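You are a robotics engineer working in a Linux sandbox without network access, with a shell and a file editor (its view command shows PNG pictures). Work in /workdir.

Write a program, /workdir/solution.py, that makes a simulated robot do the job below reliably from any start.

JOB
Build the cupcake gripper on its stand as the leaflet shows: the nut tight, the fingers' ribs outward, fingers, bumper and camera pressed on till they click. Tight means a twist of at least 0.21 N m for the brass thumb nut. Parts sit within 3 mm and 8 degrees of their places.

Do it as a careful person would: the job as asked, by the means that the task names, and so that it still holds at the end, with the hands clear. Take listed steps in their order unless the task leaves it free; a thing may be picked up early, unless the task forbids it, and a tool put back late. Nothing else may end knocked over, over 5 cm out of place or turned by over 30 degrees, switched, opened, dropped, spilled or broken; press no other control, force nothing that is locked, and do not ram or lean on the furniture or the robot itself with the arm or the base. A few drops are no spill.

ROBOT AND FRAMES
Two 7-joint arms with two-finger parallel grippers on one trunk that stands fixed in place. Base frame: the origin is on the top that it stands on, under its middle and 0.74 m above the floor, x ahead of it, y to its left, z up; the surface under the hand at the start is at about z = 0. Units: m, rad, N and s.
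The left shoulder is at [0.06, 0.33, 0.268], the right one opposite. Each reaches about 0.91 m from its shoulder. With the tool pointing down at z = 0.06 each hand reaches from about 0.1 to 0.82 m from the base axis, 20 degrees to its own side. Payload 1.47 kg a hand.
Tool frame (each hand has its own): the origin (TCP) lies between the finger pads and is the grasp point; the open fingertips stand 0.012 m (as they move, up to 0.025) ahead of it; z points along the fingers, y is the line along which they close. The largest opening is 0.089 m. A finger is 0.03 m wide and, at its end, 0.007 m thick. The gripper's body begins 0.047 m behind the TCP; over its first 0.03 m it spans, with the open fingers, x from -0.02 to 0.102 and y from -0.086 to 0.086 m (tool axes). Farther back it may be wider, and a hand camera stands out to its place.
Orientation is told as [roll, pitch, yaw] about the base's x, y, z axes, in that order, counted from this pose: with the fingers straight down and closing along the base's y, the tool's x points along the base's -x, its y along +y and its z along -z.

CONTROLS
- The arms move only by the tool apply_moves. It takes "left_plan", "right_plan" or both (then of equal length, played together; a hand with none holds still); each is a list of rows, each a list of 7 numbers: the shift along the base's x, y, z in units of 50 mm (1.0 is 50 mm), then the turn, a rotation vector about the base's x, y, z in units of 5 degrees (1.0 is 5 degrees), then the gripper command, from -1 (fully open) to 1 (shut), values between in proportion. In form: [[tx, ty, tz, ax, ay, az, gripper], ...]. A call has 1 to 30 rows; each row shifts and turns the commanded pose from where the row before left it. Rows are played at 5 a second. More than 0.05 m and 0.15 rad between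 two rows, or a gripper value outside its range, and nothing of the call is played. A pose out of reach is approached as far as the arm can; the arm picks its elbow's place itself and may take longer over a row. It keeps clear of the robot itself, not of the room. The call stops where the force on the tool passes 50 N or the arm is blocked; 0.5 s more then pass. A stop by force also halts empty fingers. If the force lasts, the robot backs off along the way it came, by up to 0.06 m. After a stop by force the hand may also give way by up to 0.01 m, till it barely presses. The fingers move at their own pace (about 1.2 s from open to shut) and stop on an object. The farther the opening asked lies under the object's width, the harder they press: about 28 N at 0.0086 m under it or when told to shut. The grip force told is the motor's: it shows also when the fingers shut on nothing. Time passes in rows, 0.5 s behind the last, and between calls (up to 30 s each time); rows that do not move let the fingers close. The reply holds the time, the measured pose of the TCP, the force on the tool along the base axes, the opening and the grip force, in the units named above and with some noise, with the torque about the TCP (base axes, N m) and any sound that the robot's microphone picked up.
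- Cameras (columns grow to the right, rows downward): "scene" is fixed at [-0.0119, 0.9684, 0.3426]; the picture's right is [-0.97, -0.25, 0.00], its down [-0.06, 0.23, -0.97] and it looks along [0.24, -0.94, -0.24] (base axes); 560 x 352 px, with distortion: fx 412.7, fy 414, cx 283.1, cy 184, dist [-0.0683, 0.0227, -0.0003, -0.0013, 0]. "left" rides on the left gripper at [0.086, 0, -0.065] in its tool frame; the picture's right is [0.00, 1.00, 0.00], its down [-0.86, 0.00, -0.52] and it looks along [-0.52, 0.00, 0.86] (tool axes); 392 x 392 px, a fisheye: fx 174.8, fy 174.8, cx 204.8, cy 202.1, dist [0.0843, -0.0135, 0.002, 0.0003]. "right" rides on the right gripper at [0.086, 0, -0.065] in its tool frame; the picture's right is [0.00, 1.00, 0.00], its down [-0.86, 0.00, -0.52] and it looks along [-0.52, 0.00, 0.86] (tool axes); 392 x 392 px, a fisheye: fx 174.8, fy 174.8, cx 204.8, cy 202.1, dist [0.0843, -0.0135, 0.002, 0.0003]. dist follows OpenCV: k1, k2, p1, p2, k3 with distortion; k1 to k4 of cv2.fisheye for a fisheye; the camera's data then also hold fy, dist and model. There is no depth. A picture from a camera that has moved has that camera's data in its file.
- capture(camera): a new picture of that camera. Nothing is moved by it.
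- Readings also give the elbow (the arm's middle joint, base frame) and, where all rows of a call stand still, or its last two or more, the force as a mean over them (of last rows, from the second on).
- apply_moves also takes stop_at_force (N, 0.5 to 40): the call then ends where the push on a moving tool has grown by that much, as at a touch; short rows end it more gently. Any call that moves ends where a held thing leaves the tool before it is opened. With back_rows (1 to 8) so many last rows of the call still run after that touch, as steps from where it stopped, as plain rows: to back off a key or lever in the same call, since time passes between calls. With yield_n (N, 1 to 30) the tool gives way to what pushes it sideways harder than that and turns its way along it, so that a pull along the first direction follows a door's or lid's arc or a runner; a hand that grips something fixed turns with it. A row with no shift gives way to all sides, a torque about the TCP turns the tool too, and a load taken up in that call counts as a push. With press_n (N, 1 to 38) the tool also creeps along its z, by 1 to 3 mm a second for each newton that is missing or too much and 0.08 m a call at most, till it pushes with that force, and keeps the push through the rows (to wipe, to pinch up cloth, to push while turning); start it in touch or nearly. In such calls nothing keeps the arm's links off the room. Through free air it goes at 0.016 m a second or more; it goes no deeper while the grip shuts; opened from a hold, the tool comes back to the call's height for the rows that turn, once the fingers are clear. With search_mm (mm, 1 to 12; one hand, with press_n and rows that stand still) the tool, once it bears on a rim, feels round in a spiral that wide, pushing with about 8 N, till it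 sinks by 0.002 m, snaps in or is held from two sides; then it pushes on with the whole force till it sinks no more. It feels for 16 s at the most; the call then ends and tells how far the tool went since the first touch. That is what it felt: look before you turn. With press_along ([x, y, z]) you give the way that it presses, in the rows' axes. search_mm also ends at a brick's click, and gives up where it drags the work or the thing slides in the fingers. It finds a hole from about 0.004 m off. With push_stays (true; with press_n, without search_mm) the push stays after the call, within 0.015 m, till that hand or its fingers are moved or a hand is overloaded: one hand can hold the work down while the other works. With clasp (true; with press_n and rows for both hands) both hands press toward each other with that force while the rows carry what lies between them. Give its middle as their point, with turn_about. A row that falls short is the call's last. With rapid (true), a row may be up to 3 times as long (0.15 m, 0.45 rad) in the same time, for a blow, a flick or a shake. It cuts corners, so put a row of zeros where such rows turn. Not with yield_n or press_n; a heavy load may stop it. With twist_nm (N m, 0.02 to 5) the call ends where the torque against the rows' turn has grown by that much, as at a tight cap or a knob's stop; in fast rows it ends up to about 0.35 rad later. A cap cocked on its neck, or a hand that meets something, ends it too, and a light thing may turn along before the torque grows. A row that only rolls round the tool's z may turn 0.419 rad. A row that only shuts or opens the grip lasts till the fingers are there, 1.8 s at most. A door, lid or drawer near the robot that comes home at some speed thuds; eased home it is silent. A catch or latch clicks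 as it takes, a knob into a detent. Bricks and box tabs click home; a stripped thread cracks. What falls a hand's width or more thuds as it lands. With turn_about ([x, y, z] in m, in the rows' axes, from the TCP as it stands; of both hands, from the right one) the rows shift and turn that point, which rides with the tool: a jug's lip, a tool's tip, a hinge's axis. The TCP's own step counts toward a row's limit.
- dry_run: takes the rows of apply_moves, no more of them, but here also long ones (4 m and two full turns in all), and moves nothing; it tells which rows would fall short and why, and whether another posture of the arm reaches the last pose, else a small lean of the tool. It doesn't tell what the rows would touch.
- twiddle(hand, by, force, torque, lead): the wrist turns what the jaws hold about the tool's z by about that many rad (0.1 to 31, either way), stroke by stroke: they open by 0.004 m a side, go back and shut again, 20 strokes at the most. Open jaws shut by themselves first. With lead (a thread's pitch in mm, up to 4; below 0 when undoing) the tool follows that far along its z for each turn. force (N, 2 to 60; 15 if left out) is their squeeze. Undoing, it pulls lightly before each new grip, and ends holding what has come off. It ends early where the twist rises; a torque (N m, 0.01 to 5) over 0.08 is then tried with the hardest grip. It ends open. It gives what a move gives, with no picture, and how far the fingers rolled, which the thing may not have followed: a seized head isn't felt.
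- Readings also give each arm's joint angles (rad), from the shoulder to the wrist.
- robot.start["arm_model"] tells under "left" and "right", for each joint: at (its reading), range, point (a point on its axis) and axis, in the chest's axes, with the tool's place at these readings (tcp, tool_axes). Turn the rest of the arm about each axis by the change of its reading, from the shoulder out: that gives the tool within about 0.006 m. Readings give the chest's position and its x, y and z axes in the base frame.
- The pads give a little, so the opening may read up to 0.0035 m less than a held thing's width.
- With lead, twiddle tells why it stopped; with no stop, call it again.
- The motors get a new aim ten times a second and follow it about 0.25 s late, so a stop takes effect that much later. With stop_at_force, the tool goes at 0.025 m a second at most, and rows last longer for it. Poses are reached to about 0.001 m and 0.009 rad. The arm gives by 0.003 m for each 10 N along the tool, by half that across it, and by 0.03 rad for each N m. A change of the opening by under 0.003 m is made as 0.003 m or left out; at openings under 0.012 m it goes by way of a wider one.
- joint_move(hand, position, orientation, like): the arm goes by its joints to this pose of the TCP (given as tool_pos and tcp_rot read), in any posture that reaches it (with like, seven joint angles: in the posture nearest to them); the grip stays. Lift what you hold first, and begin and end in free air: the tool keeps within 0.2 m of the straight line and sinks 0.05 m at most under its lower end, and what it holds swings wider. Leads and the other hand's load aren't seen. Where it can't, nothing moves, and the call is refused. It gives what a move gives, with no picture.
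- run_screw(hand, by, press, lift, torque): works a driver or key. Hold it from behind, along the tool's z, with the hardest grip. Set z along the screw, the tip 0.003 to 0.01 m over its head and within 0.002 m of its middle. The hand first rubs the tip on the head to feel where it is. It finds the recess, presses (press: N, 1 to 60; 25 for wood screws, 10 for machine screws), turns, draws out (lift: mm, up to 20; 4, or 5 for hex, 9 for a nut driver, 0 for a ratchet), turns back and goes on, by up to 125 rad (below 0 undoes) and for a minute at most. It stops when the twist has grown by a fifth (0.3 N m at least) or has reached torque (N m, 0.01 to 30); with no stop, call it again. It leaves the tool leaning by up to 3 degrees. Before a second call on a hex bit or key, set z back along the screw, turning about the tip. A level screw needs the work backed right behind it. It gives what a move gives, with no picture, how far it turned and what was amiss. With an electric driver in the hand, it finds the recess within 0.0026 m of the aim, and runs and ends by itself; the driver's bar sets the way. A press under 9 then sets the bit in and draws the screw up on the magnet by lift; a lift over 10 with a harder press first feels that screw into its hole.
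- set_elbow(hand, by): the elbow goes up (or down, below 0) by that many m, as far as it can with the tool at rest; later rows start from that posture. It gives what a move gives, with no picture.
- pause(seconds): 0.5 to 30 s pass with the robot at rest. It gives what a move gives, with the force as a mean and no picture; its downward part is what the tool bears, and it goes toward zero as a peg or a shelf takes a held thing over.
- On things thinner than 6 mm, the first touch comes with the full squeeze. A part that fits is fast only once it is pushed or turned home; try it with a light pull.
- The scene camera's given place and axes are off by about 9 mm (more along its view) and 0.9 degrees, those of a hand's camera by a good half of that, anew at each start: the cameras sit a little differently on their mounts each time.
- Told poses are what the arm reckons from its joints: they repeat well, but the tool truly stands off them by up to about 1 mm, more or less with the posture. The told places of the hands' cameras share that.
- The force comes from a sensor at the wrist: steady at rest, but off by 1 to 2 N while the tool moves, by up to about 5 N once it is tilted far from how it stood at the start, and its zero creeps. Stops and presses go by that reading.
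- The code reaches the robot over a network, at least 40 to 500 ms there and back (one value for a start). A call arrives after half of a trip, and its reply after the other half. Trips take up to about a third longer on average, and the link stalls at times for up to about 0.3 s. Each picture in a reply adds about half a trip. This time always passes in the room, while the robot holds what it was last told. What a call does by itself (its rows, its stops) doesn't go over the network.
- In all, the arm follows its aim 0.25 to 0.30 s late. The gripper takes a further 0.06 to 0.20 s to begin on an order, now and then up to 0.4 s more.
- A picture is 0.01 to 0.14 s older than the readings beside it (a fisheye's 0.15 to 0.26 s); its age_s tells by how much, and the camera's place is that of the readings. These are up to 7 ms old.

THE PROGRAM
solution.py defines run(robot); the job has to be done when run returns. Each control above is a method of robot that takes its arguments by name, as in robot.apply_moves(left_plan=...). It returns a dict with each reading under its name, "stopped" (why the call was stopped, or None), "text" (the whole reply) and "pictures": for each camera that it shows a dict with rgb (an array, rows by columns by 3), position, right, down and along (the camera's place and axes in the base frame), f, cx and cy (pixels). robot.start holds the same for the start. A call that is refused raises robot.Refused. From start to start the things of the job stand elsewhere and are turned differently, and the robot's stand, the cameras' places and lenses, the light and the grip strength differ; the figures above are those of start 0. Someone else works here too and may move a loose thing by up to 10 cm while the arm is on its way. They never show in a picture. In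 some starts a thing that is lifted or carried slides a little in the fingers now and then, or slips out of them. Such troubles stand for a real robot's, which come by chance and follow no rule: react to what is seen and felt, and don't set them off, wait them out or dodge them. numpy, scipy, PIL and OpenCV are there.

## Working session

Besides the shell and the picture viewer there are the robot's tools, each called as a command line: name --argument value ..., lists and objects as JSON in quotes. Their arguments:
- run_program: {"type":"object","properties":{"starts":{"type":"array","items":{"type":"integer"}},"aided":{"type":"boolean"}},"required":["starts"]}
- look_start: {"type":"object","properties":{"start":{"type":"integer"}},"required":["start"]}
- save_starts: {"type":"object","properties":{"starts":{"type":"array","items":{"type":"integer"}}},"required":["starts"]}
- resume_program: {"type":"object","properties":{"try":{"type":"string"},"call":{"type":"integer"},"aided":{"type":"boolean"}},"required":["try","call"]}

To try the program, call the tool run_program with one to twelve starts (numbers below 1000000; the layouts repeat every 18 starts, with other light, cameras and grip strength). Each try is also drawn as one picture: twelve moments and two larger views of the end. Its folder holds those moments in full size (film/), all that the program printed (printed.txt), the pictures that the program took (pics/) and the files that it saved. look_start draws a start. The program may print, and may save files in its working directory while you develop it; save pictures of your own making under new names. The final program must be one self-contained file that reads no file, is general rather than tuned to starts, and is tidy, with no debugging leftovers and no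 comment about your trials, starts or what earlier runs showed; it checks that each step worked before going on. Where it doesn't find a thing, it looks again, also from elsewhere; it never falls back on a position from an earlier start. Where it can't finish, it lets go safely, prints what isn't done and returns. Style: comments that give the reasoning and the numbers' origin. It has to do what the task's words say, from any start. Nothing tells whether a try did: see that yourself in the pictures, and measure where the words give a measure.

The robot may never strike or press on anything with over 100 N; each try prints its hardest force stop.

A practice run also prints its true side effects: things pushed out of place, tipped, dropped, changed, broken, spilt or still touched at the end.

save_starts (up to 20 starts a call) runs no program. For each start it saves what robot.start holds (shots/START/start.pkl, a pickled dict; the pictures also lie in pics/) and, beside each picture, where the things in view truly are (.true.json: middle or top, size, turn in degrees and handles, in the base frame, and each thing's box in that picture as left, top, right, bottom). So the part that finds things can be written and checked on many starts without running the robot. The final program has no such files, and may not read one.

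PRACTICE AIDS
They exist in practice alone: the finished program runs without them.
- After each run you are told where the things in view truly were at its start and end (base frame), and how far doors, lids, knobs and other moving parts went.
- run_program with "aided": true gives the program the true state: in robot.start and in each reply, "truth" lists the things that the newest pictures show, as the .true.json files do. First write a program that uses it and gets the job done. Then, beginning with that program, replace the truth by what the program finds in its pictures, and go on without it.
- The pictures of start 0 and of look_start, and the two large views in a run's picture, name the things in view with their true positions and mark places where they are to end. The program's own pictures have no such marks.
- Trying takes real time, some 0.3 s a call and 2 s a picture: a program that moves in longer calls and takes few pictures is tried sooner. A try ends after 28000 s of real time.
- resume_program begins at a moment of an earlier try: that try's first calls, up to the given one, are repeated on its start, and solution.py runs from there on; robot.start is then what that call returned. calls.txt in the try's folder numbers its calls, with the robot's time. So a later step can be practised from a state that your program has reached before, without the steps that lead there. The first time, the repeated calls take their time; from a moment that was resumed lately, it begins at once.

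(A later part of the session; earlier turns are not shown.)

```bash
cd /workdir && ls && wc -l src/*.py && ls runs 2>/dev/null | tail -30; cat dev/tr.sh; cat dev/sum.sh
```

```text
dev
pics
runs
shots
solution.py
src
start0
tmp
     1 src/00_head.py
   152 src/10_geometry.py
    77 src/20_shapes.py
   102 src/25_kinds.py
   147 src/30_view.py
   100 src/35_fit.py
   167 src/40_finders.py
   143 src/45_scene.py
   273 src/50_arm.py
   275 src/60_plan.py
   108 src/70_body.py
   503 src/80_job.py
  2048 total
008_start0
009_start0
010_start0
011_start0
012_start0
013_start0
014_start0
015_start0
015_start1
015_start2
015_start3
016_start1
016_start2
016_start4
016_start5
016_start6
016_start7
016_start8
016_start9
017_start7
018_start0
018_start10
018_start11
018_start12
018_start13
018_start14
018_start15
018_start16
018_start17
018_start3
#!/bin/bash
# tr.sh run [from] [to] : trace without joint moves and captures
f=$(ls -d /workdir/runs/$1* | head -1)/trace.txt
awk -v a=${2:-0} -v b=${3:-99999} '/^[0-9]+ /{n=$1} n>=a && n<=b' $f | grep -v "^[0-9]* capture" | grep -v "^[0-9]* joint . dq=0\.[0-2].*w [0-9.]* [0-9.]*$" | sed 's/, /,/g' | cut -c1-${W:-230}
#!/bin/bash
for d in /workdir/runs/$1*; do echo "== $(basename $d) $(grep -c 'search=' $d/trace.txt) searches; $(grep -c 'out of reach\|REFUSED' $d/trace.txt) short"; cut -c1-${W:-150} $d/printed.txt | sed 's/Trying again: //' | tr '\n' ' '; echo; done
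```

```bash
cd /workdir && cat src/80_job.py
```

```text
# --------------------------------------------------------------------------
# The job
# --------------------------------------------------------------------------

TOUCH = 5           # N; the wrist's reading wanders by 1 to 2 N while the tool moves
TIGHT = 0.30        # N m; 0.21 is asked, and the wrist's reading has some hundredths of noise
NUT_SEAT = 96 * MM  # the disc's top
PITCH = 1.25        # mm, of the M8 stud


class Job:
    def __init__(self, robot):
        self.robot, self.body, self.scene = robot, Body(robot), Scene()
        self.held = None        # (hand, part, pinch, grip)
        self.failed = []        # (hand, tool pose) that turned out not to work
        self.viewed = []        # (hand, tool pose) of the looks of one search
        # An idle arm waits high up, turned so far to its own side that its shoulder's housing is out of the way.
        self.rest = {hand: np.array([arm.azimuth(arm.shoulder + turn(side * 135 * DEG * EZ) @ EX), *IDLE_POSTURE, 0.0])
                     for (hand, arm), side in zip(self.body.arms.items(), (1, -1))}
        self.parked = {hand: self.body.balls(other, self.rest[other]) for hand, other in zip(HANDS, HANDS[::-1])}
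        self.active = None

    # ---- getting about

    def room(self, hand):
        body, other = self.body, HANDS[1 - HANDS.index(hand)]
        load = None
        if self.held and self.held[0] == hand:
            load = carried(inverse(self.held[3]), self.held[1].kind.skin)
        return Room(body.arms[hand], self.scene.things(), body.width(hand), load, body.balls(other, body.joints(other)))

    def travel(self, hand, posture):
        if abs(self.body.joints(hand) - posture).max() < 0.01:
            return
        room, way = self.room(hand), [self.body.joints(hand)]
        onward = room.route(way[-1], posture)
        if onward is None:
            way = room.way_out(way[-1])
            onward = room.route(way[-1], posture)
        if onward is None:
            raise Retry(f'the {hand} arm has no free way')
        for stop in [*way[1:], *onward[1:]]:
            stopped = self.body.swing(hand, stop)
            if stopped:
                raise Retry(f'the {hand} arm stopped on its way: {stopped}')

    def park(self, hand):
        if abs(self.body.joints(hand) - self.rest[hand])[:6].max() > 0.1:
            self.travel(hand, np.r_[self.rest[hand][:6], np.clip(self.body.joints(hand)[6], -2.5, 2.5)])

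    def bring(self, hand, posture):
        """One arm works at a time; the other makes way first."""
        self.park(HANDS[1 - HANDS.index(hand)])
        self.active = hand
        try:
            self.travel(hand, posture)
        except Retry:
            self.failed.append((hand, self.body.arms[hand].chain(posture)[0][0]))
            raise

    # ---- looking

    def view(self, hand):
        view = self.body.view(hand)
        if self.held:
            view.own.append(Thing(self.held[1].shape, self.body.tool(self.held[0]) @ inverse(self.held[3])))
        return view

    def look(self, hand):
        view = self.view(hand)
        self.scene.update(view)
        return view

    def lookout(self, hand, target, distance, yaw, lean=0.0):
        """A posture in which a hand's camera has a free sight of a target, and its cost; or None."""
        arm = self.body.arms[hand]
        outward = unit((target - arm.shoulder) * (1, 1, 0))
        rot = turn(lean * np.cross(outward, EZ)) @ turn(yaw * EZ) @ FINGERS_DOWN
        # The fingers begin 38 degrees to one side of the tool's axis, the lens ends 30 to the other.
        eye = target + distance * rot @ unit((0.15, 0, -1))
        tool = frame(rot, eye - rot @ CAMERA_AT)
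        room = Room(arm, self.scene.things(), OPEN, None, self.parked[hand])
        line = np.linspace(target + 0.06 * unit(eye - target), eye, 25)
        tall = [t for t in room.things if t is not self.scene.stand and t.shape.radius > 0.12]
        if has_failed(self.failed + self.viewed, hand, tool) or room.hand_gaps(tool[None])[0] < 0.03 \
                or gaps(line[None], 0, tall, table=False)[0] < 0.015:
            return None
        q = arm.postures(tool)[:6]
        q = q[room.body_gaps(q) > 0.02] if len(q) else q
        if not len(q):
            return None
        way = np.linalg.norm((q[0] - self.body.joints(hand)) * (1, 1, 1, 1, 0.5, 0.5, 0.2))
        return q[0], arm.strain(q[0]) + 0.5 * way + (hand != self.active)

    def look_at(self, target, distance):
        """Looks at a place from the handiest side that it hasn't lately been looked at from."""
        for lean in np.array([0, 25, -25, 45]) * DEG:
            options = [(*found, hand) for hand in HANDS for yaw in np.arange(0, 360, 45) * DEG
                       for found in [self.lookout(hand, target, distance, yaw, lean)] if found]
            for posture, _, hand in sorted(options, key=lambda option: option[1])[:3]:
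                try:
                    self.bring(hand, posture)
                except Retry:
                    continue
                self.body.set_jaws(hand, max(self.body.asked[hand], 0.06))
                self.viewed.append((hand, self.body.tool(hand)))
                return self.look(hand)
        return None

    def find_stand(self):
        """Finds the stand and the leaflet, and calibrates both hand cameras on the stand's plate."""
        body, scene = self.body, self.scene
        views = [body.view(hand, self.robot.start['pictures'][hand]) for hand in HANDS]
        for centre in self.plate_places(views):
            scene.stand = Thing(Shape(rod(110, (0, 125), 'metal')), flat(*centre[:2], 0))
            scene.leaflet = find_leaflet(views, scene.stand)
            results = []
            for hand in HANDS:
                results.append(self.calibrate_hand(hand, centre, views))
                if results[-1] is None:
                    break
            else:
                break
        else:
            raise GiveUp('the stand was not found')
        places = [plate[:3, 3] for _, plate, _ in results]
        for hand, (correction, _, _), place in zip(HANDS, results, places):
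            body.correction[hand], body.bias[hand] = correction, place - np.mean(places, axis=0)
        views = [body.corrected(view) for view in views]
        scene.stand = Thing(STAND, shifted(bracket_side(*results[0][1:]), -body.bias[HANDS[0]]))
        scene.leaflet = find_leaflet(views, scene.stand) or scene.leaflet
        scene.board = find_board(views, scene.things())
        for view in sorted(views, key=lambda v: v.eye[2]):
            scene.update(view)

    def plate_places(self, views):
        """Likely places of the plate, the best first; when they run out, the table is viewed anew from high up."""
        tried = []
        for target in (None, (0.35, 0), (0.35, 0.3), (0.35, -0.3), (0.6, 0)):
            if target is not None:
                self.scene.stand = None
                options = [(found[0], hand) for hand in HANDS for yaw in np.arange(0, 360, 90) * DEG
                           for found in [self.lookout(hand, np.array([*target, 0]), 0.48, yaw)] if found]
                for posture, hand in options[:1]:
                    self.bring(hand, posture)
                    views.append(self.view(hand))
            for _, place in sorted((g for view in views for g in plate_guesses(view)), key=lambda g: -g[0]):
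                if all(np.linalg.norm(place - other) > 0.06 for other in tried):
                    tried.append(place)
                    yield place

    def calibrate_hand(self, hand, centre, views):
        """Views the plate from all round till the camera's error is known."""
        own = []
        for offset, distance in ((0, 0.24), (30, 0.27), (15, 0.31)):
            # The plate lies to the picture's left and right in turn: in views that only
            # circle it, a roll of the camera looks just like a turn of the plate.
            aims = [(centre + (-1) ** n * 0.055 * turn(yaw * EZ) @ EY, yaw)
                    for n, yaw in enumerate(np.arange(offset, 360, 60) * DEG)]
            found = [self.lookout(hand, aim, distance, yaw) or self.lookout(hand, aim, distance, yaw, 20 * DEG)
                     for aim, yaw in aims]
            postures = sorted((f[0] for f in found if f), key=lambda q: q[6])
            for posture in postures[::1 if self.body.joints(hand)[6] < 0 else -1]:
                try:
                    self.bring(hand, posture)
                except Retry:
                    continue
                own.append(self.view(hand))
                views.append(own[-1])
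                self.scene.leaflet = self.scene.leaflet or find_leaflet(views, self.scene.stand)
            result = calibrate(own, centre)
            if result or not any(hole_grid(hole_spots(view, centre)) for view in own):
                return result
        return None

    def search(self, enough, near):
        """Looks over the parts of the table that haven't been seen, near a place first, till
        `enough` holds; then once more over all of it from lower down."""
        scene = self.scene
        from_shoulder = np.min([np.linalg.norm((CELLS - arm.shoulder)[..., :2], axis=-1) for arm in self.body.arms.values()], axis=0)
        worth = np.exp(-np.linalg.norm((CELLS - near)[..., :2], axis=-1) / 0.3) * (from_shoulder < 0.9) * scene.in_range(CELLS)
        for distance in (0.4, 0.28):
            for _ in range(25):
                if enough():
                    return True
                # Parts lie on the table, so only cells within 0.2 m of some that are known to be of it count.
                wanted = ~scene.seen & (scene.clearance() > 0.015) & ndimage.binary_dilation(scene.bare, iterations=10)
                if not (wanted * worth).any():
                    break
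                target = CELLS[np.unravel_index((wanted * blurred(wanted * worth, 4)).argmax(), wanted.shape)]
                self.look_at(target, distance)
                scene.seen |= np.linalg.norm(CELLS - target, axis=-1) < 0.07
            scene.seen[:] = False
        return enough()

    # ---- taking and leaving

    def seats(self, step):
        """The frames in which the step's part may end."""
        name, stand = step.kind.name, self.scene.stand.pose
        hub = next((p.pose for p in self.scene.of_kind(KINDS['hub'], fitted=True)), stand @ flat(0, 0, 45 * DEG))
        quarters = [flat(*hub[:2, 3], yaw_of(hub) + k * 90 * DEG, step.seat) for k in range(4)]
        if name == 'hub':
            return quarters
        if name in ('mount', 'finger'):     # their x axes point outward: tongues in, ribs out
            taken = [p.pose[:3, 3] for p in self.scene.of_kind(step.kind, fitted=True)]
            slots = [q @ flat(SLOT_RADIUS, 0, 0) for q in quarters]
            return [s for s in slots if all(np.linalg.norm(s[:3, 3] - t) > 0.02 for t in taken)]
        return [stand @ flat(PEG_RADIUS * (name == 'camera'), 0, k * 30 * DEG, step.seat) for k in range(12)]

    def planner(self, part):
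        return Planner(self.body.arms, self.parked, self.scene.things(part), self.scene.stand,
                       self.scene.free_spots(part), self.failed)

    def choose(self, step):
        """The next part of a step, seen from close by, and its next move."""
        scene, passed_over = self.scene, []
        self.viewed.clear()

        def candidates():
            return [p for p in scene.of_kind(step.kind, fitted=False) if p not in passed_over]
        while candidates() or (not passed_over and self.search(candidates, scene.stand.middle)):
            part = min(candidates(), key=lambda p: np.linalg.norm(p.middle - scene.stand.pose[:3, 3]) - p.handled)
            for _ in range(2):      # where no move is found, the part may have been seen wrongly
                for distance in (0.2, 0.24):
                    if part in scene.parts and part.seen_from > CLOSE:
                        self.look_at(part.middle, distance)
                move = part in scene.parts and self.planner(part).next_move(part, step, self.seats(step))
                if move:
                    return part, move
                part.seen_from = 1
            if part in scene.parts:
                passed_over.append(part)
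        if passed_over and self.failed:
            self.failed.clear()
            raise Retry(f'no untried grip is left for the {step.kind.name}')
        raise GiveUp(f'no {step.kind.name} was found' + (' that a hand can take' if passed_over else ''))

    def take(self, part, move):
        body, visit, hand = self.body, move.take, move.take.hand
        planned = part.pose
        self.bring(hand, visit.first)
        body.set_jaws(hand, visit.opening)
        part.seen_from = max(part.seen_from, CLOSE)     # the look just before the grip always counts
        self.look(hand)
        self.check_unmoved(part, planned, 4 * MM)
        way_in, way_out = ([part.pose @ inverse(planned) @ pose for pose in way] for way in (visit.way_in, visit.way_out))
        if self.room(hand).hand_gaps(through(way_in, 5 * MM)).min() < 0.3 * MM:
            raise Retry(f'there is less room at the {part.kind.name} than it seemed')
        try:
            self.approach(hand, way_in)
            # The jaws centre the part between them; along the pads it stays where it is.
            offset = (inverse(part.pose @ move.grip) @ body.tool(hand))[:3, 3] * (1, 0, 1)
            body.set_jaws(hand, move.pinch.shut)
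            if not self.holds(hand, move.pinch):
                self.failed.append((hand, visit.tool))
                raise Retry(f'the jaws shut to {body.width(hand) / MM:.1f} mm on the {part.kind.name}')
        except Retry:
            part.seen_from, part.handled = 1, True
            if body.width(hand) < 4 * MM:       # nothing is there: it has to be found anew
                self.scene.parts.remove(part)
            body.set_jaws(hand, visit.opening)
            body.move(hand, *way_in[-2::-1])
            self.look(hand)
            raise
        self.scene.parts.remove(part)
        part.handled = True
        self.held = hand, part, move.pinch, move.grip @ frame(pos=offset)
        for pose in way_out[1:]:
            body.move(hand, pose)
            self.check_held()

    def check_unmoved(self, part, pose, by):
        if part not in self.scene.parts \
                or np.linalg.norm(carried(part.pose, part.shape.corners) - carried(pose, part.shape.corners), axis=1).max() > by:
            raise Retry(f'the {part.kind.name} is not where it was')

    def approach(self, hand, way):
        """Goes along a way, ready to stop at a touch; the last 12 mm from a settled pose, and slowly."""
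        body, end = self.body, way[-1]
        short = shifted(end, 0.012 * unit(way[-2][:3, 3] - end[:3, 3]))
        stopped = any(body.move(hand, pose, stop_at_force=TOUCH) for pose in way[1:-1]) \
            or body.settle(hand, short, stop_at_force=TOUCH) or body.settle(hand, end, step=3 * MM, stop_at_force=TOUCH)
        if body.off(hand, end) > 2.5 * MM:
            self.failed.append((hand, end))
            raise Retry('the hand touched something on its way in' if stopped else 'the arm fell short')

    def holds(self, hand, pinch):
        """The pads give, so the opening reads up to 5 mm less than the part's width."""
        return self.body.squeeze(hand) > 8 and pinch.reads - 6 * MM < self.body.width(hand) < pinch.width + 3 * MM

    def is_empty(self, hand):
        return self.body.width(hand) < 4 * MM or self.body.squeeze(hand) < 8

    def check_held(self):
        hand, part, pinch, _ = self.held
        if not self.holds(hand, pinch):
            raise Retry(f'the {part.kind.name} is no longer held as it was')

    def check_slide(self):
        """A carried part may slide along the pads. The hand's camera tells that to about 2 mm,
        but for a part as black as the jaws. So that a misleading picture can't go on
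        for ever, each alarm has to be clearer than the last."""
        hand, part, pinch, grip = self.held
        tool = self.body.tool(hand)
        pose = tool @ inverse(grip)
        sight = Sight(self.body.view(hand), Thing(part.shape, pose).middle, part.shape.radius + 0.025,
                      part.kind.paints, self.scene.things(), level=1)
        if 'black' in part.kind.paints or sight.agreement(part.shape, pose)[1] < 0.15:
            return
        seen = refine([sight], part.shape, pose, np.r_[tool[:3, 0], 0, 0, 0][None])[0]
        slide = np.linalg.norm(seen[:3, 3] - pose[:3, 3])
        if slide > (4.5 + 2 * part.slides) * MM:
            part.slides += 1
            self.held = hand, part, pinch, inverse(seen) @ tool
            raise Retry(f'the {part.kind.name} has slid by {slide / MM:.0f} mm in the jaws')

    def let_go(self, visit, pose):
        """Opens the jaws on a part that now has that pose, and backs off."""
        hand, part, _, _ = self.held
        self.body.set_jaws(hand, visit.opening)
        self.held, part.pose = None, pose
        self.scene.parts.append(part)
        self.body.move(hand, shifted(self.body.tool(hand), visit.way_out[-1][:3, 3] - visit.tool[:3, 3]))

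    def set_down(self, visit, goal):
        """Puts the held part on the table, if a look shows the place still free."""
        body, (hand, part, _, grip) = self.body, self.held
        tool = goal @ grip
        self.bring(hand, visit.first)
        self.look(hand)
        room = self.room(hand)
        if self.is_empty(hand):
            raise Retry(f'the {part.kind.name} has slipped out')
        if gaps(carried(through(visit.way_in), room.points), room.radii, room.things, table=False).min() < 0:
            raise Retry(f'the place for the {part.kind.name} is taken')
        if not body.move(hand, shifted(tool, 8 * MM * EZ), stop_at_force=TOUCH):
            body.move(hand, shifted(tool, -3 * MM * EZ), step=1.5 * MM, stop_at_force=3)
        self.let_go(visit, shifted(goal, (body.tool(hand) - tool)[:3, 3] * (1, 1, 0)))
        part.seen_from = 0.2
        self.look(hand)

    # ---- fitting

    def put_on(self, step, move):
        """Brings the held part into its place, and sees that it stays there."""
        body, (hand, part, _, grip) = self.body, self.held
        tool = move.goal @ grip
        self.bring(hand, move.leave.first)
        try:
            self.check_held()
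            body.settle(hand, shifted(tool, (step.rim - step.depth + 8 * MM) * EZ), stop_at_force=TOUCH)
            self.check_slide()
            self.push_home(step, tool)
        except Retry:
            body.move(hand, shifted(body.tool(hand), (move.leave.way_in[0] - body.tool(hand))[2, 3] * EZ))
            raise
        part.fitted = True
        self.let_go(move.leave, shifted(move.goal, (step.seat - step.depth) * EZ))
        self.inspect(hand, part)

    def push_home(self, step, tool):
        """Lowers the held part till it bears. A light push gets it past a chamfer; if that won't
        do, the hand feels round for the hole. A part that clicks is then pushed ever harder."""
        body, hand = self.body, self.held[0]
        feels = [dict(press_n=8), dict(press_n=step.press, search_mm=3), dict(press_n=step.press, search_mm=5)]
        pushes = [dict(press_n=step.press + more) for more in (0, 5, 10)] if step.clicks else []
        body.clicked = False
        body.move(hand, shifted(tool, -MM * EZ), step=2.5 * MM, stop_at_force=4)
        while True:
            down = self.is_down(tool)
            if body.clicked if step.clicks else down:
                return
            left = pushes if down else feels or pushes
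            if not left:
                break
            body.play(hand, np.zeros((6, 6)), press_along=[0, 0, -1], **left.pop(0))
        # No click was heard; if it holds against a light pull, it is home all the same.
        if not (down and body.move(hand, shifted(body.tool(hand), 4 * MM * EZ), step=MM, stop_at_force=TOUCH)):
            raise Retry(f'the {step.kind.name} did not go home')

    def is_down(self, tool):
        """Whether the held part is within 5 mm of its depth; every rim is 8 mm or more above that."""
        self.check_held()
        off = (self.body.tool(self.held[0]) - tool)[:3, 3]
        if np.linalg.norm(off[:2]) > 8 * MM or off[2] < -6 * MM:
            raise Retry(f'the {self.held[1].kind.name} slid off its place')
        return off[2] < 5 * MM

    def inspect(self, hand, part):
        """Checks by eye that a fitted part is in its place; if in doubt, from two more sides."""
        view = self.look(hand)
        for _ in range(3):
            if view is None or self.scene.shows_fitted(part, view):
                return
            view = self.look_at(part.middle, 0.2)
        self.scene.parts.remove(part)
        self.find_lost(part.middle)
        raise Retry(f'the {part.kind.name} did not stay in its place')

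    def tighten(self):
        """Runs the nut down with the hand that put it on, and then tries its twist."""
        body, hand = self.body, self.active
        nut = self.scene.of_kind(KINDS['nut'], fitted=True)[0]
        top = nut.pose[2, 3]
        for _ in range(3):
            # The fingertips end 4 mm above the nut's underside, clear of the disc.
            grip = frame(turn(yaw_of(frame(body.tool(hand)[:3, :3] @ FINGERS_DOWN)) * EZ) @ FINGERS_DOWN,
                         nut.pose[:3, 3] + (4 * MM + tip_ahead(0.029)) * EZ)
            body.set_jaws(hand, 0.044)
            self.approach(hand, [shifted(grip, 0.05 * EZ), grip])
            for _ in range(4):      # it takes about 37 rad
                if body.call('twiddle', hand=hand, by=12, force=15, torque=TIGHT, lead=PITCH):
                    break
            nut.pose[2, 3] = max(NUT_SEAT, nut.pose[2, 3] + body.tool(hand)[2, 3] - grip[2, 3])
            body.set_jaws(hand, 0)
            resists = body.play(hand, [np.r_[0, 0, 0, -1.5 * DEG * EZ]] * 10, twist_nm=TIGHT - 0.04)
            body.set_jaws(hand, 0.044)
            body.move(hand, shifted(body.tool(hand), 0.07 * EZ))
            if resists and nut.pose[2, 3] < (top + NUT_SEAT) / 2:
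                return self.inspect(hand, nut)
        raise GiveUp('the nut did not get tight')

    # ---- mishaps

    def find_lost(self, place):
        """Looks for a part that fell, till it is found: it would be in the way otherwise."""
        self.scene.seen[:] = False
        self.viewed.clear()
        self.look_at(place * (1, 1, 0), 0.3)
        self.search(lambda: not self.scene.missing(), place)

    def recover(self):
        """After a mishap: puts down what is still held, or finds what has slipped out."""
        if not self.held:
            return
        body, (hand, part, pinch, grip) = self.body, self.held
        rest = part.kind.rest_of(body.tool(hand) @ inverse(grip))
        places = self.planner(part).places(hand, part.kind, pinch, grip, rest, body.joints(hand))
        for _ in range(12):
            if self.is_empty(hand):
                place, self.held = body.tool(hand)[:3, 3], None
                body.move(hand, shifted(body.tool(hand), 0.06 * EZ), stop_at_force=TOUCH)
                body.set_jaws(hand, 0.06)
                return self.find_lost(place)
            try:
                return self.set_down(*next(places))
            except Retry:
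                continue
            except StopIteration:
                break
        raise GiveUp(f'there is no place to put the {part.kind.name} down')

    def fit(self, step):
        """Gets one part of a step into its place."""
        for _ in range(16):
            try:
                part, move = self.choose(step)
                self.take(part, move)
                if move.final:
                    return self.put_on(step, move)
                self.set_down(move.leave, move.goal)
            except Retry as trouble:
                print(f'Trying again: {trouble}.')
                self.recover()
        raise GiveUp(f'the {step.kind.name} would not go into its place')

    def build(self):
        if not self.scene.stand:
            self.find_stand()
            self.search(lambda: not self.scene.missing(), self.scene.stand.middle)
        for step in STEPS:
            while len(self.scene.of_kind(step.kind, fitted=True)) < step.kind.count:
                self.fit(step)
                if step.kind.name == 'nut':
                    self.tighten()

    def clear_hands(self):
        """Lowers whatever is still held till it bears, lets go, and takes both arms away."""
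        body = self.body
        if self.held:
            hand, self.held = self.held[0], None
            start = body.tool(hand)
            body.move(hand, shifted(start, -start[2, 3] * EZ), stop_at_force=3)
            body.set_jaws(hand, min(OPEN, body.width(hand) + 0.02))
            body.move(hand, start)
        for hand in HANDS:
            try:
                self.park(hand)
            except Retry as trouble:
                print(f'The hand stays where it is: {trouble}.')


def run(robot):
    job = Job(robot)
    try:
        job.build()
        print('The gripper is built.')
    except (GiveUp, Retry) as trouble:
        print(f'Not finished: {trouble}.')
    job.clear_hands()
```

```bash
cd /workdir && cat src/60_plan.py src/25_kinds.py
```

```text
# --------------------------------------------------------------------------
# Planning one move of a part: where to take it, with which hand, and where to put it
# --------------------------------------------------------------------------

class Step:
    """One step of the leaflet. `pinches` are the kind's pinches for it, `tips` the heights on
    the part where the fingertips may end. Above the table: `rim` is where the part's underside
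    meets what it goes onto, `depth` where the hand takes it, `seat` where it ends."""

    def __init__(self, kind, pinches, tips, rim, depth, seat, press, clicks=False, lean=0):
        self.kind, self.pinches = KINDS[kind], KINDS[kind].pinches[pinches]
        self.tips, self.rim, self.depth, self.seat = (np.array(v) * MM for v in (tips, rim, depth, seat))
        self.press, self.clicks, self.lean = press, clicks, lean * DEG


# The disc is let go on the stud, since the mounts are in the jaws' way below that. The nut
# slides down to where the thread takes. Clicks take 20 to 25 N; a loose fit only needs feeling for.
# For the camera the hand leans outward, which keeps it 10 mm off the fingers.
STEPS = [Step('hub', slice(2), (2, 4), 122, 66, 66, 8),
         Step('mount', slice(1), (16, 17.5, 19), 81, 68, 68, 10),
         Step('disc', slice(12), (3, 4.5), 122, 96.5, 87, 8),
         Step('nut', slice(12), (4, 6), 122, 103, 103, 8),
         Step('bumper', slice(12), (3, 6), 122, 114, 114, 20, clicks=True),
         Step('finger', slice(1), (30,), 106, 97, 97, 25, clicks=True),
         Step('camera', slice(12), (16, 20), 50, 40, 40, 25, clicks=True, lean=16)]

LEAST_GAP = 1.4 * MM        # for the pads: parts and stand are known to about 1 mm
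HOVER = 0.06                # the way back from a grip; from there the camera sees the part whole
MOST_LEAN = 66 * DEG        # of the tool from straight down


def grip_frame(pinch, approach, side, along=0.0, depth=0.0):
    """The tool in the part's frame, the pads' tips `depth` past the pinch's point."""
    closing = side * pinch.axis
    across = np.cross(closing, approach)
    return frame(np.column_stack([across, closing, approach]),
                 pinch.point + along * across + (depth - tip_ahead(pinch.reads)) * approach)


def fitting_grips(step):
    """The grips from above by which a part is put in its place, as (pinch, frames, worths)."""
    for pinch, side in itertools.product(step.pinches, (1, -1)):
        approach = turn(-side * step.lean * pinch.axis) @ -EZ
        frames = [grip_frame(pinch, approach, side, depth=pinch.point[2] - tips) for tips in step.tips]
        yield pinch, np.array(frames), 1 - 0.1 * np.arange(len(frames))


def turning_angle(pinch, rest, new_rest):
    """By how much a part turns about the jaws' line from one rest to the other, or None if it can't."""
    up, new_up = rest[2, :3], new_rest[2, :3]
    if abs(up @ pinch.axis) > 0.35 or abs((up - new_up) @ pinch.axis) > 0.35:
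        return None
    angle = np.arctan2(np.cross(up, new_up) @ pinch.axis, up @ new_up - (up @ pinch.axis) * (new_up @ pinch.axis))
    return angle if abs(angle) < 2 * MOST_LEAN - 20 * DEG else None


def moves_to_upright(kind):
    """For each rest, how often the part has to be turned over till it is upright."""
    links = [[any(turning_angle(p, a, b) is not None for p in kind.pinches) for b in kind.rests] for a in kind.rests]
    return dijkstra(np.array(links, float), indices=0)


def moving_grips(part, new_rest):
    """Grips by which a part can be set down in a rest, the least leaning first."""
    kind, found = part.kind, []
    rest = frame(part.pose[:3, :3], (0, 0, part.pose[2, 3]))
    offsets = np.array(list(itertools.product(np.arange(-12, 13, 2), np.arange(-3, 20)))) * MM
    for pinch in kind.pinches:
        angle = turning_angle(pinch, rest, kind.rests[new_rest])
        if angle is None:
            continue
        down = -unit(rest[2, :3] - (rest[2, :3] @ pinch.axis) * pinch.axis)
        for lean in angle / 2 + np.array([0, 10, -10, 20, -20, 35, -35, 45, -45, 55, -55, 65, -65]) * DEG:
            worst = max(abs(lean), abs(lean - angle))
            if worst < (DEG if pinch.wedged else MOST_LEAN):
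                found += [(worst / 1.5 - pinch.worth, len(found) + n, pinch, turn(lean * pinch.axis) @ down, side)
                          for n, side in enumerate((1, -1))]
    for _, _, pinch, approach, side in sorted(found, key=lambda f: f[:2]):
        base = grip_frame(pinch, approach, side)
        across, ahead = (pinch.patch @ base[:3, [0, 2]]).T[:, None] - offsets.T[..., None]
        covered = ((abs(across) < PAD_HALF_WIDTH) & (ahead < 0) & (ahead > -PAD_LENGTH)).mean(1)
        worths = covered - 15 * abs(offsets[:, 0]) - 3 * offsets[:, 1]
        frames = np.tile(base, (len(offsets), 1, 1))
        frames[:, :3, 3] += offsets @ base[:3, [0, 2]].T
        good = (covered > 0.3) & ((offsets[:, 0] == 0) | (not pinch.wedged))
        points, radii = hand_points(pinch.reads)
        for lying in (rest, kind.rests[new_rest]):      # the hand has to stay above the table in both
            lowest = (points @ (lying[2, :3] @ base[:3, :3]) - radii).min()
            good &= frames[:, :, 3] @ lying[2] + lowest > LEAST_GAP + 0.3 * MM
        best = np.nonzero(good)[0][np.argsort(-worths[good])][:60]
        if len(best):
            yield pinch, frames[best], worths[best]


def has_failed(failed, hand, tool):
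    return any(h == hand and np.linalg.norm(pose[:3, 3] - tool[:3, 3]) < 0.015
               and np.linalg.norm(rotation_between(pose, tool)) < 8 * DEG for h, pose in failed)


class Reach:
    """One visit of a hand, to take a part or to leave it: the tool's poses on the way in and
    on the way out, the postures at their far ends, and how wide the jaws stand while empty."""

    def __init__(self, hand, way_in, way_out, opening, first, last, cost):
        self.hand, self.way_in, self.way_out, self.opening = hand, way_in, way_out, opening
        self.first, self.last, self.cost = first, last, cost
        self.is_open = None         # whether there are ways to it and from it, once that is known

    @property
    def tool(self):
        return self.way_in[-1]


class Move:
    """A part's move: its grip, the two visits, where it ends, and whether that is its place."""

    def __init__(self, pinch, grip, take, leave, goal, final):
        self.pinch, self.grip, self.take, self.leave, self.goal, self.final = pinch, grip, take, leave, goal, final


class Planner:
    """Plans for one part among the things as they now stand."""

    def __init__(self, arms, parked, things, stand, spots, failed):
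        self.arms, self.parked, self.things, self.stand = arms, parked, things, stand
        self.spots, self.failed = spots, failed      # free places on the table; (hand, pose) that failed
        self.seat_visits = {}

    def room(self, hand, opening, extra=(), load=None):
        return Room(self.arms[hand], self.things + list(extra), opening, load, self.parked[hand])

    def visit(self, hand, way_in, way_out, opening, gap):
        """The best posture in which an arm gets along both ways, as a Reach, or None."""
        arm, tool = self.arms[hand], way_in[-1]
        if has_failed(self.failed, hand, tool) or has_failed(self.failed, hand, way_in[0]):
            return None
        q = arm.postures(tool)
        if not len(q):
            return None
        inward, good_in = arm.follow(q, through(way_in[::-1], 0.015))
        outward, good_out = arm.follow(q, through(way_out, 0.015))
        room, best = self.room(hand, opening), None
        for index in np.nonzero(good_in & good_out)[0][:8]:
            trail = np.vstack([inward[:, index], outward[:, index]])
            body = room.body_gaps(trail).min()
            cost = arm.strain(trail).max() + 60 * max(0, 0.015 - body) + 200 * max(0, 5 * MM - gap)
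            if body > 0 and (best is None or cost < best.cost):
                best = Reach(hand, way_in, way_out, opening, inward[-1, index], outward[-1, index], cost)
                if body > 0.015:
                    break
        return best

    def takes(self, part, pinch, frames, worths, hands=HANDS):
        """For the best of these grips that has room: (grip, visit) for each hand that reaches it."""
        tools, best = part.pose @ frames, None
        shut = self.room(HANDS[0], pinch.reads).hand_gaps(tools)
        tools, frames, worths, shut = (v[shut > LEAST_GAP] for v in (tools, frames, worths, shut))
        for spare in (20, 12, 7) if len(tools) else ():
            opening = min(OPEN, pinch.width + spare * MM)
            gap = np.minimum(shut, self.room(HANDS[0], opening, [part]).hand_gaps(tools))
            scores = np.where(gap > LEAST_GAP, worths + 60 * gap.clip(max=4 * MM) + spare / 200, -np.inf)
            if scores.max() > (best[0] if best else -np.inf):
                best = scores.max(), scores.argmax(), opening, gap[scores.argmax()]
        if best is None:
            return []
        _, index, opening, gap = best
        tool, grip = tools[index], frames[index]
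        back = -tool[:3, 2]
        outward = unit((part.middle - self.stand.pose[:3, 3]) * (1, 1, 0))
        ways_in = [[shifted(tool, HOVER * back), tool], [shifted(tool, HOVER * EZ), tool],
                   [shifted(tool, HOVER * EZ + 0.04 * outward), shifted(tool, 0.04 * outward), tool]]
        empty = self.room(HANDS[0], opening, [part])
        way_in = next((w for w in ways_in if empty.hand_gaps(through(w, 5 * MM)).min() > LEAST_GAP), None)
        # A part may touch its neighbour as it lies, or lie partly under the bracket.
        loaded = self.room(HANDS[0], pinch.reads, load=carried(inverse(grip), part.kind.skin))
        least = min(loaded.hand_gaps(tool[None])[0], 0) - 0.7 * MM
        aside = 3 * MM * EZ + 0.03 * outward
        ways_out = [[tool, shifted(tool, HOVER * EZ)], [tool, shifted(tool, aside), shifted(tool, aside + HOVER * EZ)],
                    [tool, shifted(tool, HOVER * unit(back + EZ))], [tool, shifted(tool, 3 * MM * EZ), shifted(tool, HOVER * back)]]
        way_out = next((w for w in ways_out if loaded.hand_gaps(through(w, 4 * MM)).min() > least), None)
        if way_in is None or way_out is None:
            return []
        # The table is known better than anything else, so nearness to it costs nothing.
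        gap = min(gaps(carried(tool[None], empty.points), empty.radii, self.things, table=False)[0], 5 * MM)
        visits = [self.visit(hand, way_in, way_out, opening, gap) for hand in hands]
        return sorted(((grip, v) for v in visits if v), key=lambda pair: pair[1].cost)

    def leaves(self, hand, kind, pinch, grip, goal, rise):
        """The visit that brings a part down to a goal from `rise` above and backs off, or None."""
        tool = goal @ grip
        way_in = [shifted(tool, rise * EZ), tool]
        way_out = [tool, shifted(tool, -max(rise, HOVER) * tool[:3, 2])]
        gap = self.room(hand, pinch.reads).hand_gaps(through(way_in)).min()
        for spare in (16, 10, 6) if gap > LEAST_GAP else ():
            opening = min(OPEN, pinch.width + spare * MM)
            free = self.room(hand, opening, [Thing(kind.shape, goal)]).hand_gaps(through(way_out)).min()
            if free > LEAST_GAP:
                return self.visit(hand, way_in, way_out, opening, min(gap, free))
        return None

    def is_open(self, visit, part, pinch, grip, taking):
        """Whether the arm gets to a visit from the high posture, and back there."""
        if visit.is_open is None:
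            high = np.array([0, *HIGH_POSTURE, visit.first[6]])
            empty = self.room(visit.hand, visit.opening, [part])
            loaded = self.room(visit.hand, pinch.reads, load=carried(inverse(grip), part.kind.skin))
            before, after = (empty, loaded) if taking else (loaded, empty)
            visit.is_open = before.route(visit.first, high) is not None and after.route(visit.last, high) is not None
        return visit.is_open

    def fitting(self, part, step, seats, first_only=False):
        """The best move of an upright part straight to one of the seats, or None."""
        moves, rise = [], step.rim - step.depth + 0.04
        for pinch, frames, worths in fitting_grips(step):
            for grip, take in self.takes(part, pinch, frames, worths):
                for seat in seats:
                    goal = shifted(seat, (step.depth - step.seat) * EZ)
                    key = (take.hand, *np.round(goal @ grip, 3).ravel())
                    if key not in self.seat_visits:
                        self.seat_visits[key] = self.leaves(take.hand, part.kind, pinch, grip, goal, rise)
                    if self.seat_visits[key]:
                        moves.append(Move(pinch, grip, take, self.seat_visits[key], goal, True))
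            if moves and first_only:
                return moves[0]
        moves.sort(key=lambda m: m.take.cost + 2 * m.leave.cost + 0.2 * np.linalg.norm(m.take.last - m.leave.first))
        return next((m for m in moves if self.is_open(m.take, part, m.pinch, m.grip, True)
                     and self.is_open(m.leave, Part(part.kind, m.goal, 0), m.pinch, m.grip, False)), None)

    def better_rests(self, part):
        counts = moves_to_upright(part.kind)
        return [r for r in np.argsort(counts) if counts[r] < counts[part.kind.rest_of(part.pose)]]

    def gets_on(self, part, step, seats):
        """Whether a part that lay so could then be fitted, or at least turned toward upright."""
        if part.kind.rest_of(part.pose) == 0:
            return self.fitting(part, step, seats, first_only=True) is not None
        return any(self.takes(part, *grips) for rest in self.better_rests(part)
                   for grips in itertools.islice(moving_grips(part, rest), 8))

    def places(self, hand, kind, pinch, grip, rest, posture):
        """Ways to set a held part down in a rest, as (visit, goal): up to four for each free
        spot, those that strain the arm last."""
        loaded, strained = self.room(hand, pinch.reads, load=carried(inverse(grip), kind.skin)), []

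        def usable(ways):
            return (way for way in ways if self.is_open(way[0], Part(kind, way[1], 0), pinch, grip, False))
        for spot in self.spots:
            goals = [kind.lying(rest, spot, yaw) for yaw in np.arange(0, 360, 30) * DEG]
            clear = gaps(carried(np.array(goals) @ grip, loaded.points), loaded.radii, self.things, table=False)
            ways = [(self.leaves(hand, kind, pinch, grip, goal, 0.05), goal) for goal, gap in zip(goals, clear) if gap > 0.012]
            ways = sorted((way for way in ways if way[0]),
                          key=lambda way: way[0].cost + 0.3 * np.linalg.norm(posture - way[0].first))[:4]
            strained += [way for way in ways if way[0].cost > 2.5]
            yield from usable(way for way in ways if way[0].cost <= 2.5)
        yield from usable(sorted(strained, key=lambda way: way[0].cost))

    def setting_down(self, part, rest, step, seats):
        """A move to a free place on the table, in a given rest, from where the job gets on."""
        takes = ((pinch, grip, take) for pinch, frames, worths in moving_grips(part, rest)
                 for grip, take in self.takes(part, pinch, frames, worths) if self.is_open(take, part, pinch, grip, True))
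        for pinch, grip, take in itertools.islice(takes, 16):
            for leave, goal in self.places(take.hand, part.kind, pinch, grip, rest, take.last):
                if self.gets_on(Part(part.kind, goal, 0), step, seats):
                    return Move(pinch, grip, take, leave, goal, False)
        return None

    def next_move(self, part, step, seats):
        """Fit the part if that can be done now; else turn it toward upright; else move it into the open."""
        rest = part.kind.rest_of(part.pose)
        move = self.fitting(part, step, seats) if rest == 0 else None
        for new_rest in self.better_rests(part) + [rest]:
            move = move or self.setting_down(part, new_rest, step, seats)
        return move


class Pinch:
    """A way to take a part: the line that the jaws close along, a point on it between the
    pads, the width, and the half sizes of the patch of the part that the pads may bear on."""

    def __init__(self, axis, point, width, patch, reads=None, worth=1.0, wedged=False, shut=0):
        self.axis, self.point, self.width = unit(axis), np.array(point) * MM, width * MM
        self.reads = (reads or width) * MM      # the opening that is told while it is held
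        self.worth, self.wedged, self.shut = worth, wedged, shut * MM       # shut: the opening to ask for
        across = unit(np.cross(self.axis, EZ)) if abs(self.axis[2]) < 0.9 else EX
        grid = np.array(list(itertools.product(np.linspace(-1, 1, 9), repeat=2))) * patch * MM
        self.patch = grid @ np.array([across, np.cross(across, self.axis)])


def round_pinches(height, width, half_length, reads=None):
    """Across a round part, every 15 degrees."""
    return [Pinch(turn(a * EZ) @ EY, (0, 0, height), width, (0.5, half_length), reads)
            for a in np.arange(0, 180, 15) * DEG]


class Kind:
    """A kind of part. Its rests are the frames in which it can lie on a level top, the
    upright one first; `laid_out` are directions of it that may point down when it is laid out."""

    def __init__(self, name, count, shape, paints, period, laid_out, pinches):
        self.name, self.count, self.shape, self.paints = name, count, shape, paints
        self.period, self.pinches = period, pinches      # it looks the same turned by period; 0: round
        self.skin = shape.skin(5 * MM)
        weights = [p.hull.volume for p in shape.pieces]
        self.mass_centre = np.average([p.middle for p in shape.pieces], axis=0, weights=weights)
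        self.rests = self.stable_frames()
        self.usual = [self.rest_of(frame(levelling(down))) for down in laid_out]

    def stable_frames(self):
        """A face of the hull is a rest where any tilt of up to 15 degrees lifts the centre of mass."""
        arms, downs = self.shape.corners - self.mass_centre, [-EZ]
        reversible = len({p.paint for p in self.shape.pieces}) == 1 and self.name != 'bumper'
        too_flat = self.shape.corners[:, 2].max() < self.shape.radius / 2       # to stay on its edge
        tilts = np.array([turn(by * DEG * turn(a * EZ) @ EX) @ -EZ
                          for a in np.arange(0, 360, 10) * DEG for by in (0.5, 15)])
        for down in ConvexHull(arms).equations[:, :3]:
            if self.period == 0:
                down = np.array([np.hypot(down[0], down[1]), 0, down[2]])
                steady = abs(down[2]) < 0.01 or abs(down[2]) > 0.99
            else:
                steady = (arms @ (tilts @ levelling(down)).T).max(0).min() > (arms @ down).max()
            if steady and not too_flat and not (reversible and down[2] > 0.9) \
                    and max(down @ d for d in downs) < 0.98:
                downs.append(down)
        rots = [levelling(d) for d in downs]
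        return [frame(r, (0, 0, -(self.shape.corners @ r[2]).min())) for r in rots]

    def rest_of(self, pose):
        downs = np.array([r[2, :3] for r in self.rests])
        if self.period == 0:
            return int(np.argmin(abs(downs[:, 2] - pose[2, 2])))
        return int(np.argmax(downs @ pose[2, :3]))

    def twin(self, pose, old):
        """Of the poses that look the same as one, the nearest to an older one."""
        angle = rotation_between(pose, old) @ pose[:3, 2]
        return pose @ flat(0, 0, angle - (wrap(angle, self.period) if self.period else 0))

    def lying(self, rest, spot, yaw, level=0.0):
        """Its frame in a rest, with its middle over a spot."""
        pose = flat(0, 0, yaw, level) @ self.rests[rest]
        return shifted(pose, [*(spot[:2] - carried(pose, self.shape.middle)[0, :2]), 0])


KINDS = {k.name: k for k in (
    # Across a diagonal the pads wedge into the corners between the hub's arms and centre it.
    Kind('hub', 1, HUB, ['orange'], 90 * DEG, [-EZ],
         [Pinch((s, 1, 0), (0, 0, 7.5), 78, (15, 7.5), wedged=True) for s in (1, -1)]
         + [Pinch(turn(a * EZ) @ EY, turn(a * EZ) @ (46, 0, 7.5), 34, (15, 7.5), worth=0.6)
            for a in np.arange(4) * 90 * DEG]),
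    Kind('mount', 4, MOUNT, ['white'], 360 * DEG, [-EZ],
         [Pinch(EY, (0, 0, 21), 23.5, (13, 8)), Pinch(EX, (0, 0, 34), 12, (4, 3.5), worth=0.4),
          Pinch(EX, (-2.75, 0, 18.5), 50.5, (4, 4), worth=0.5), Pinch(EZ, (0, 0, 19), 38, (6, 4), worth=0.6)]),
    Kind('disc', 1, DISC, ['red'], 0, [-EZ], round_pinches(4.5, 56, 4.5)),
    Kind('nut', 1, NUT, ['brass'], 0, [-EZ],
         round_pinches(11, 29.2, 5) + [Pinch(EZ, (0, 0, 8), 16, (7, 7), worth=0.7)]),
    Kind('bumper', 1, BUMPER, ['green'], 0, [-EZ],
         round_pinches(8.5, 32, 8.5) + [Pinch(EZ, (0, 0, 8.5), 17, (10, 10), worth=0.7)]),
    # The fingers' rubber gives by 6 mm in the grip. Lengthwise a finger bends, so the jaws stop short.
    Kind('finger', 4, FINGER, ['blue', 'cool'], 360 * DEG, [EY, -EY],
         [Pinch(EY, (-3, 0, 42), 20, (8, 18), reads=14), Pinch(EX, (0, 0, 7), 24, (12, 6), reads=18),
          Pinch((1, 0, 0.12), (-3, 0, 34), 18, (10, 12), reads=12.5, worth=0.5),
          Pinch(EZ, (-8, 0, 38.5), 77.5, (4, 10), reads=66, worth=0.1, shut=64)]),
    Kind('camera', 1, CAMERA, ['black', 'grey'], 0, [EX],
         round_pinches(18.5, 24, 18) + [Pinch(EZ, (0, 0, 21.5), 43, (6, 6), worth=0.5)]))}


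class Part(Thing):
    """A part of the job, as far as it is known."""

    def __init__(self, kind, pose, seen_from):
        super().__init__(kind.shape, pose)
        self.kind, self.seen_from = kind, seen_from      # how far off the camera was
        self.fitted = False
        self.handled = False        # then it may lie in any rest
        self.slides = 0             # how often it was seen to have slid in the jaws
```

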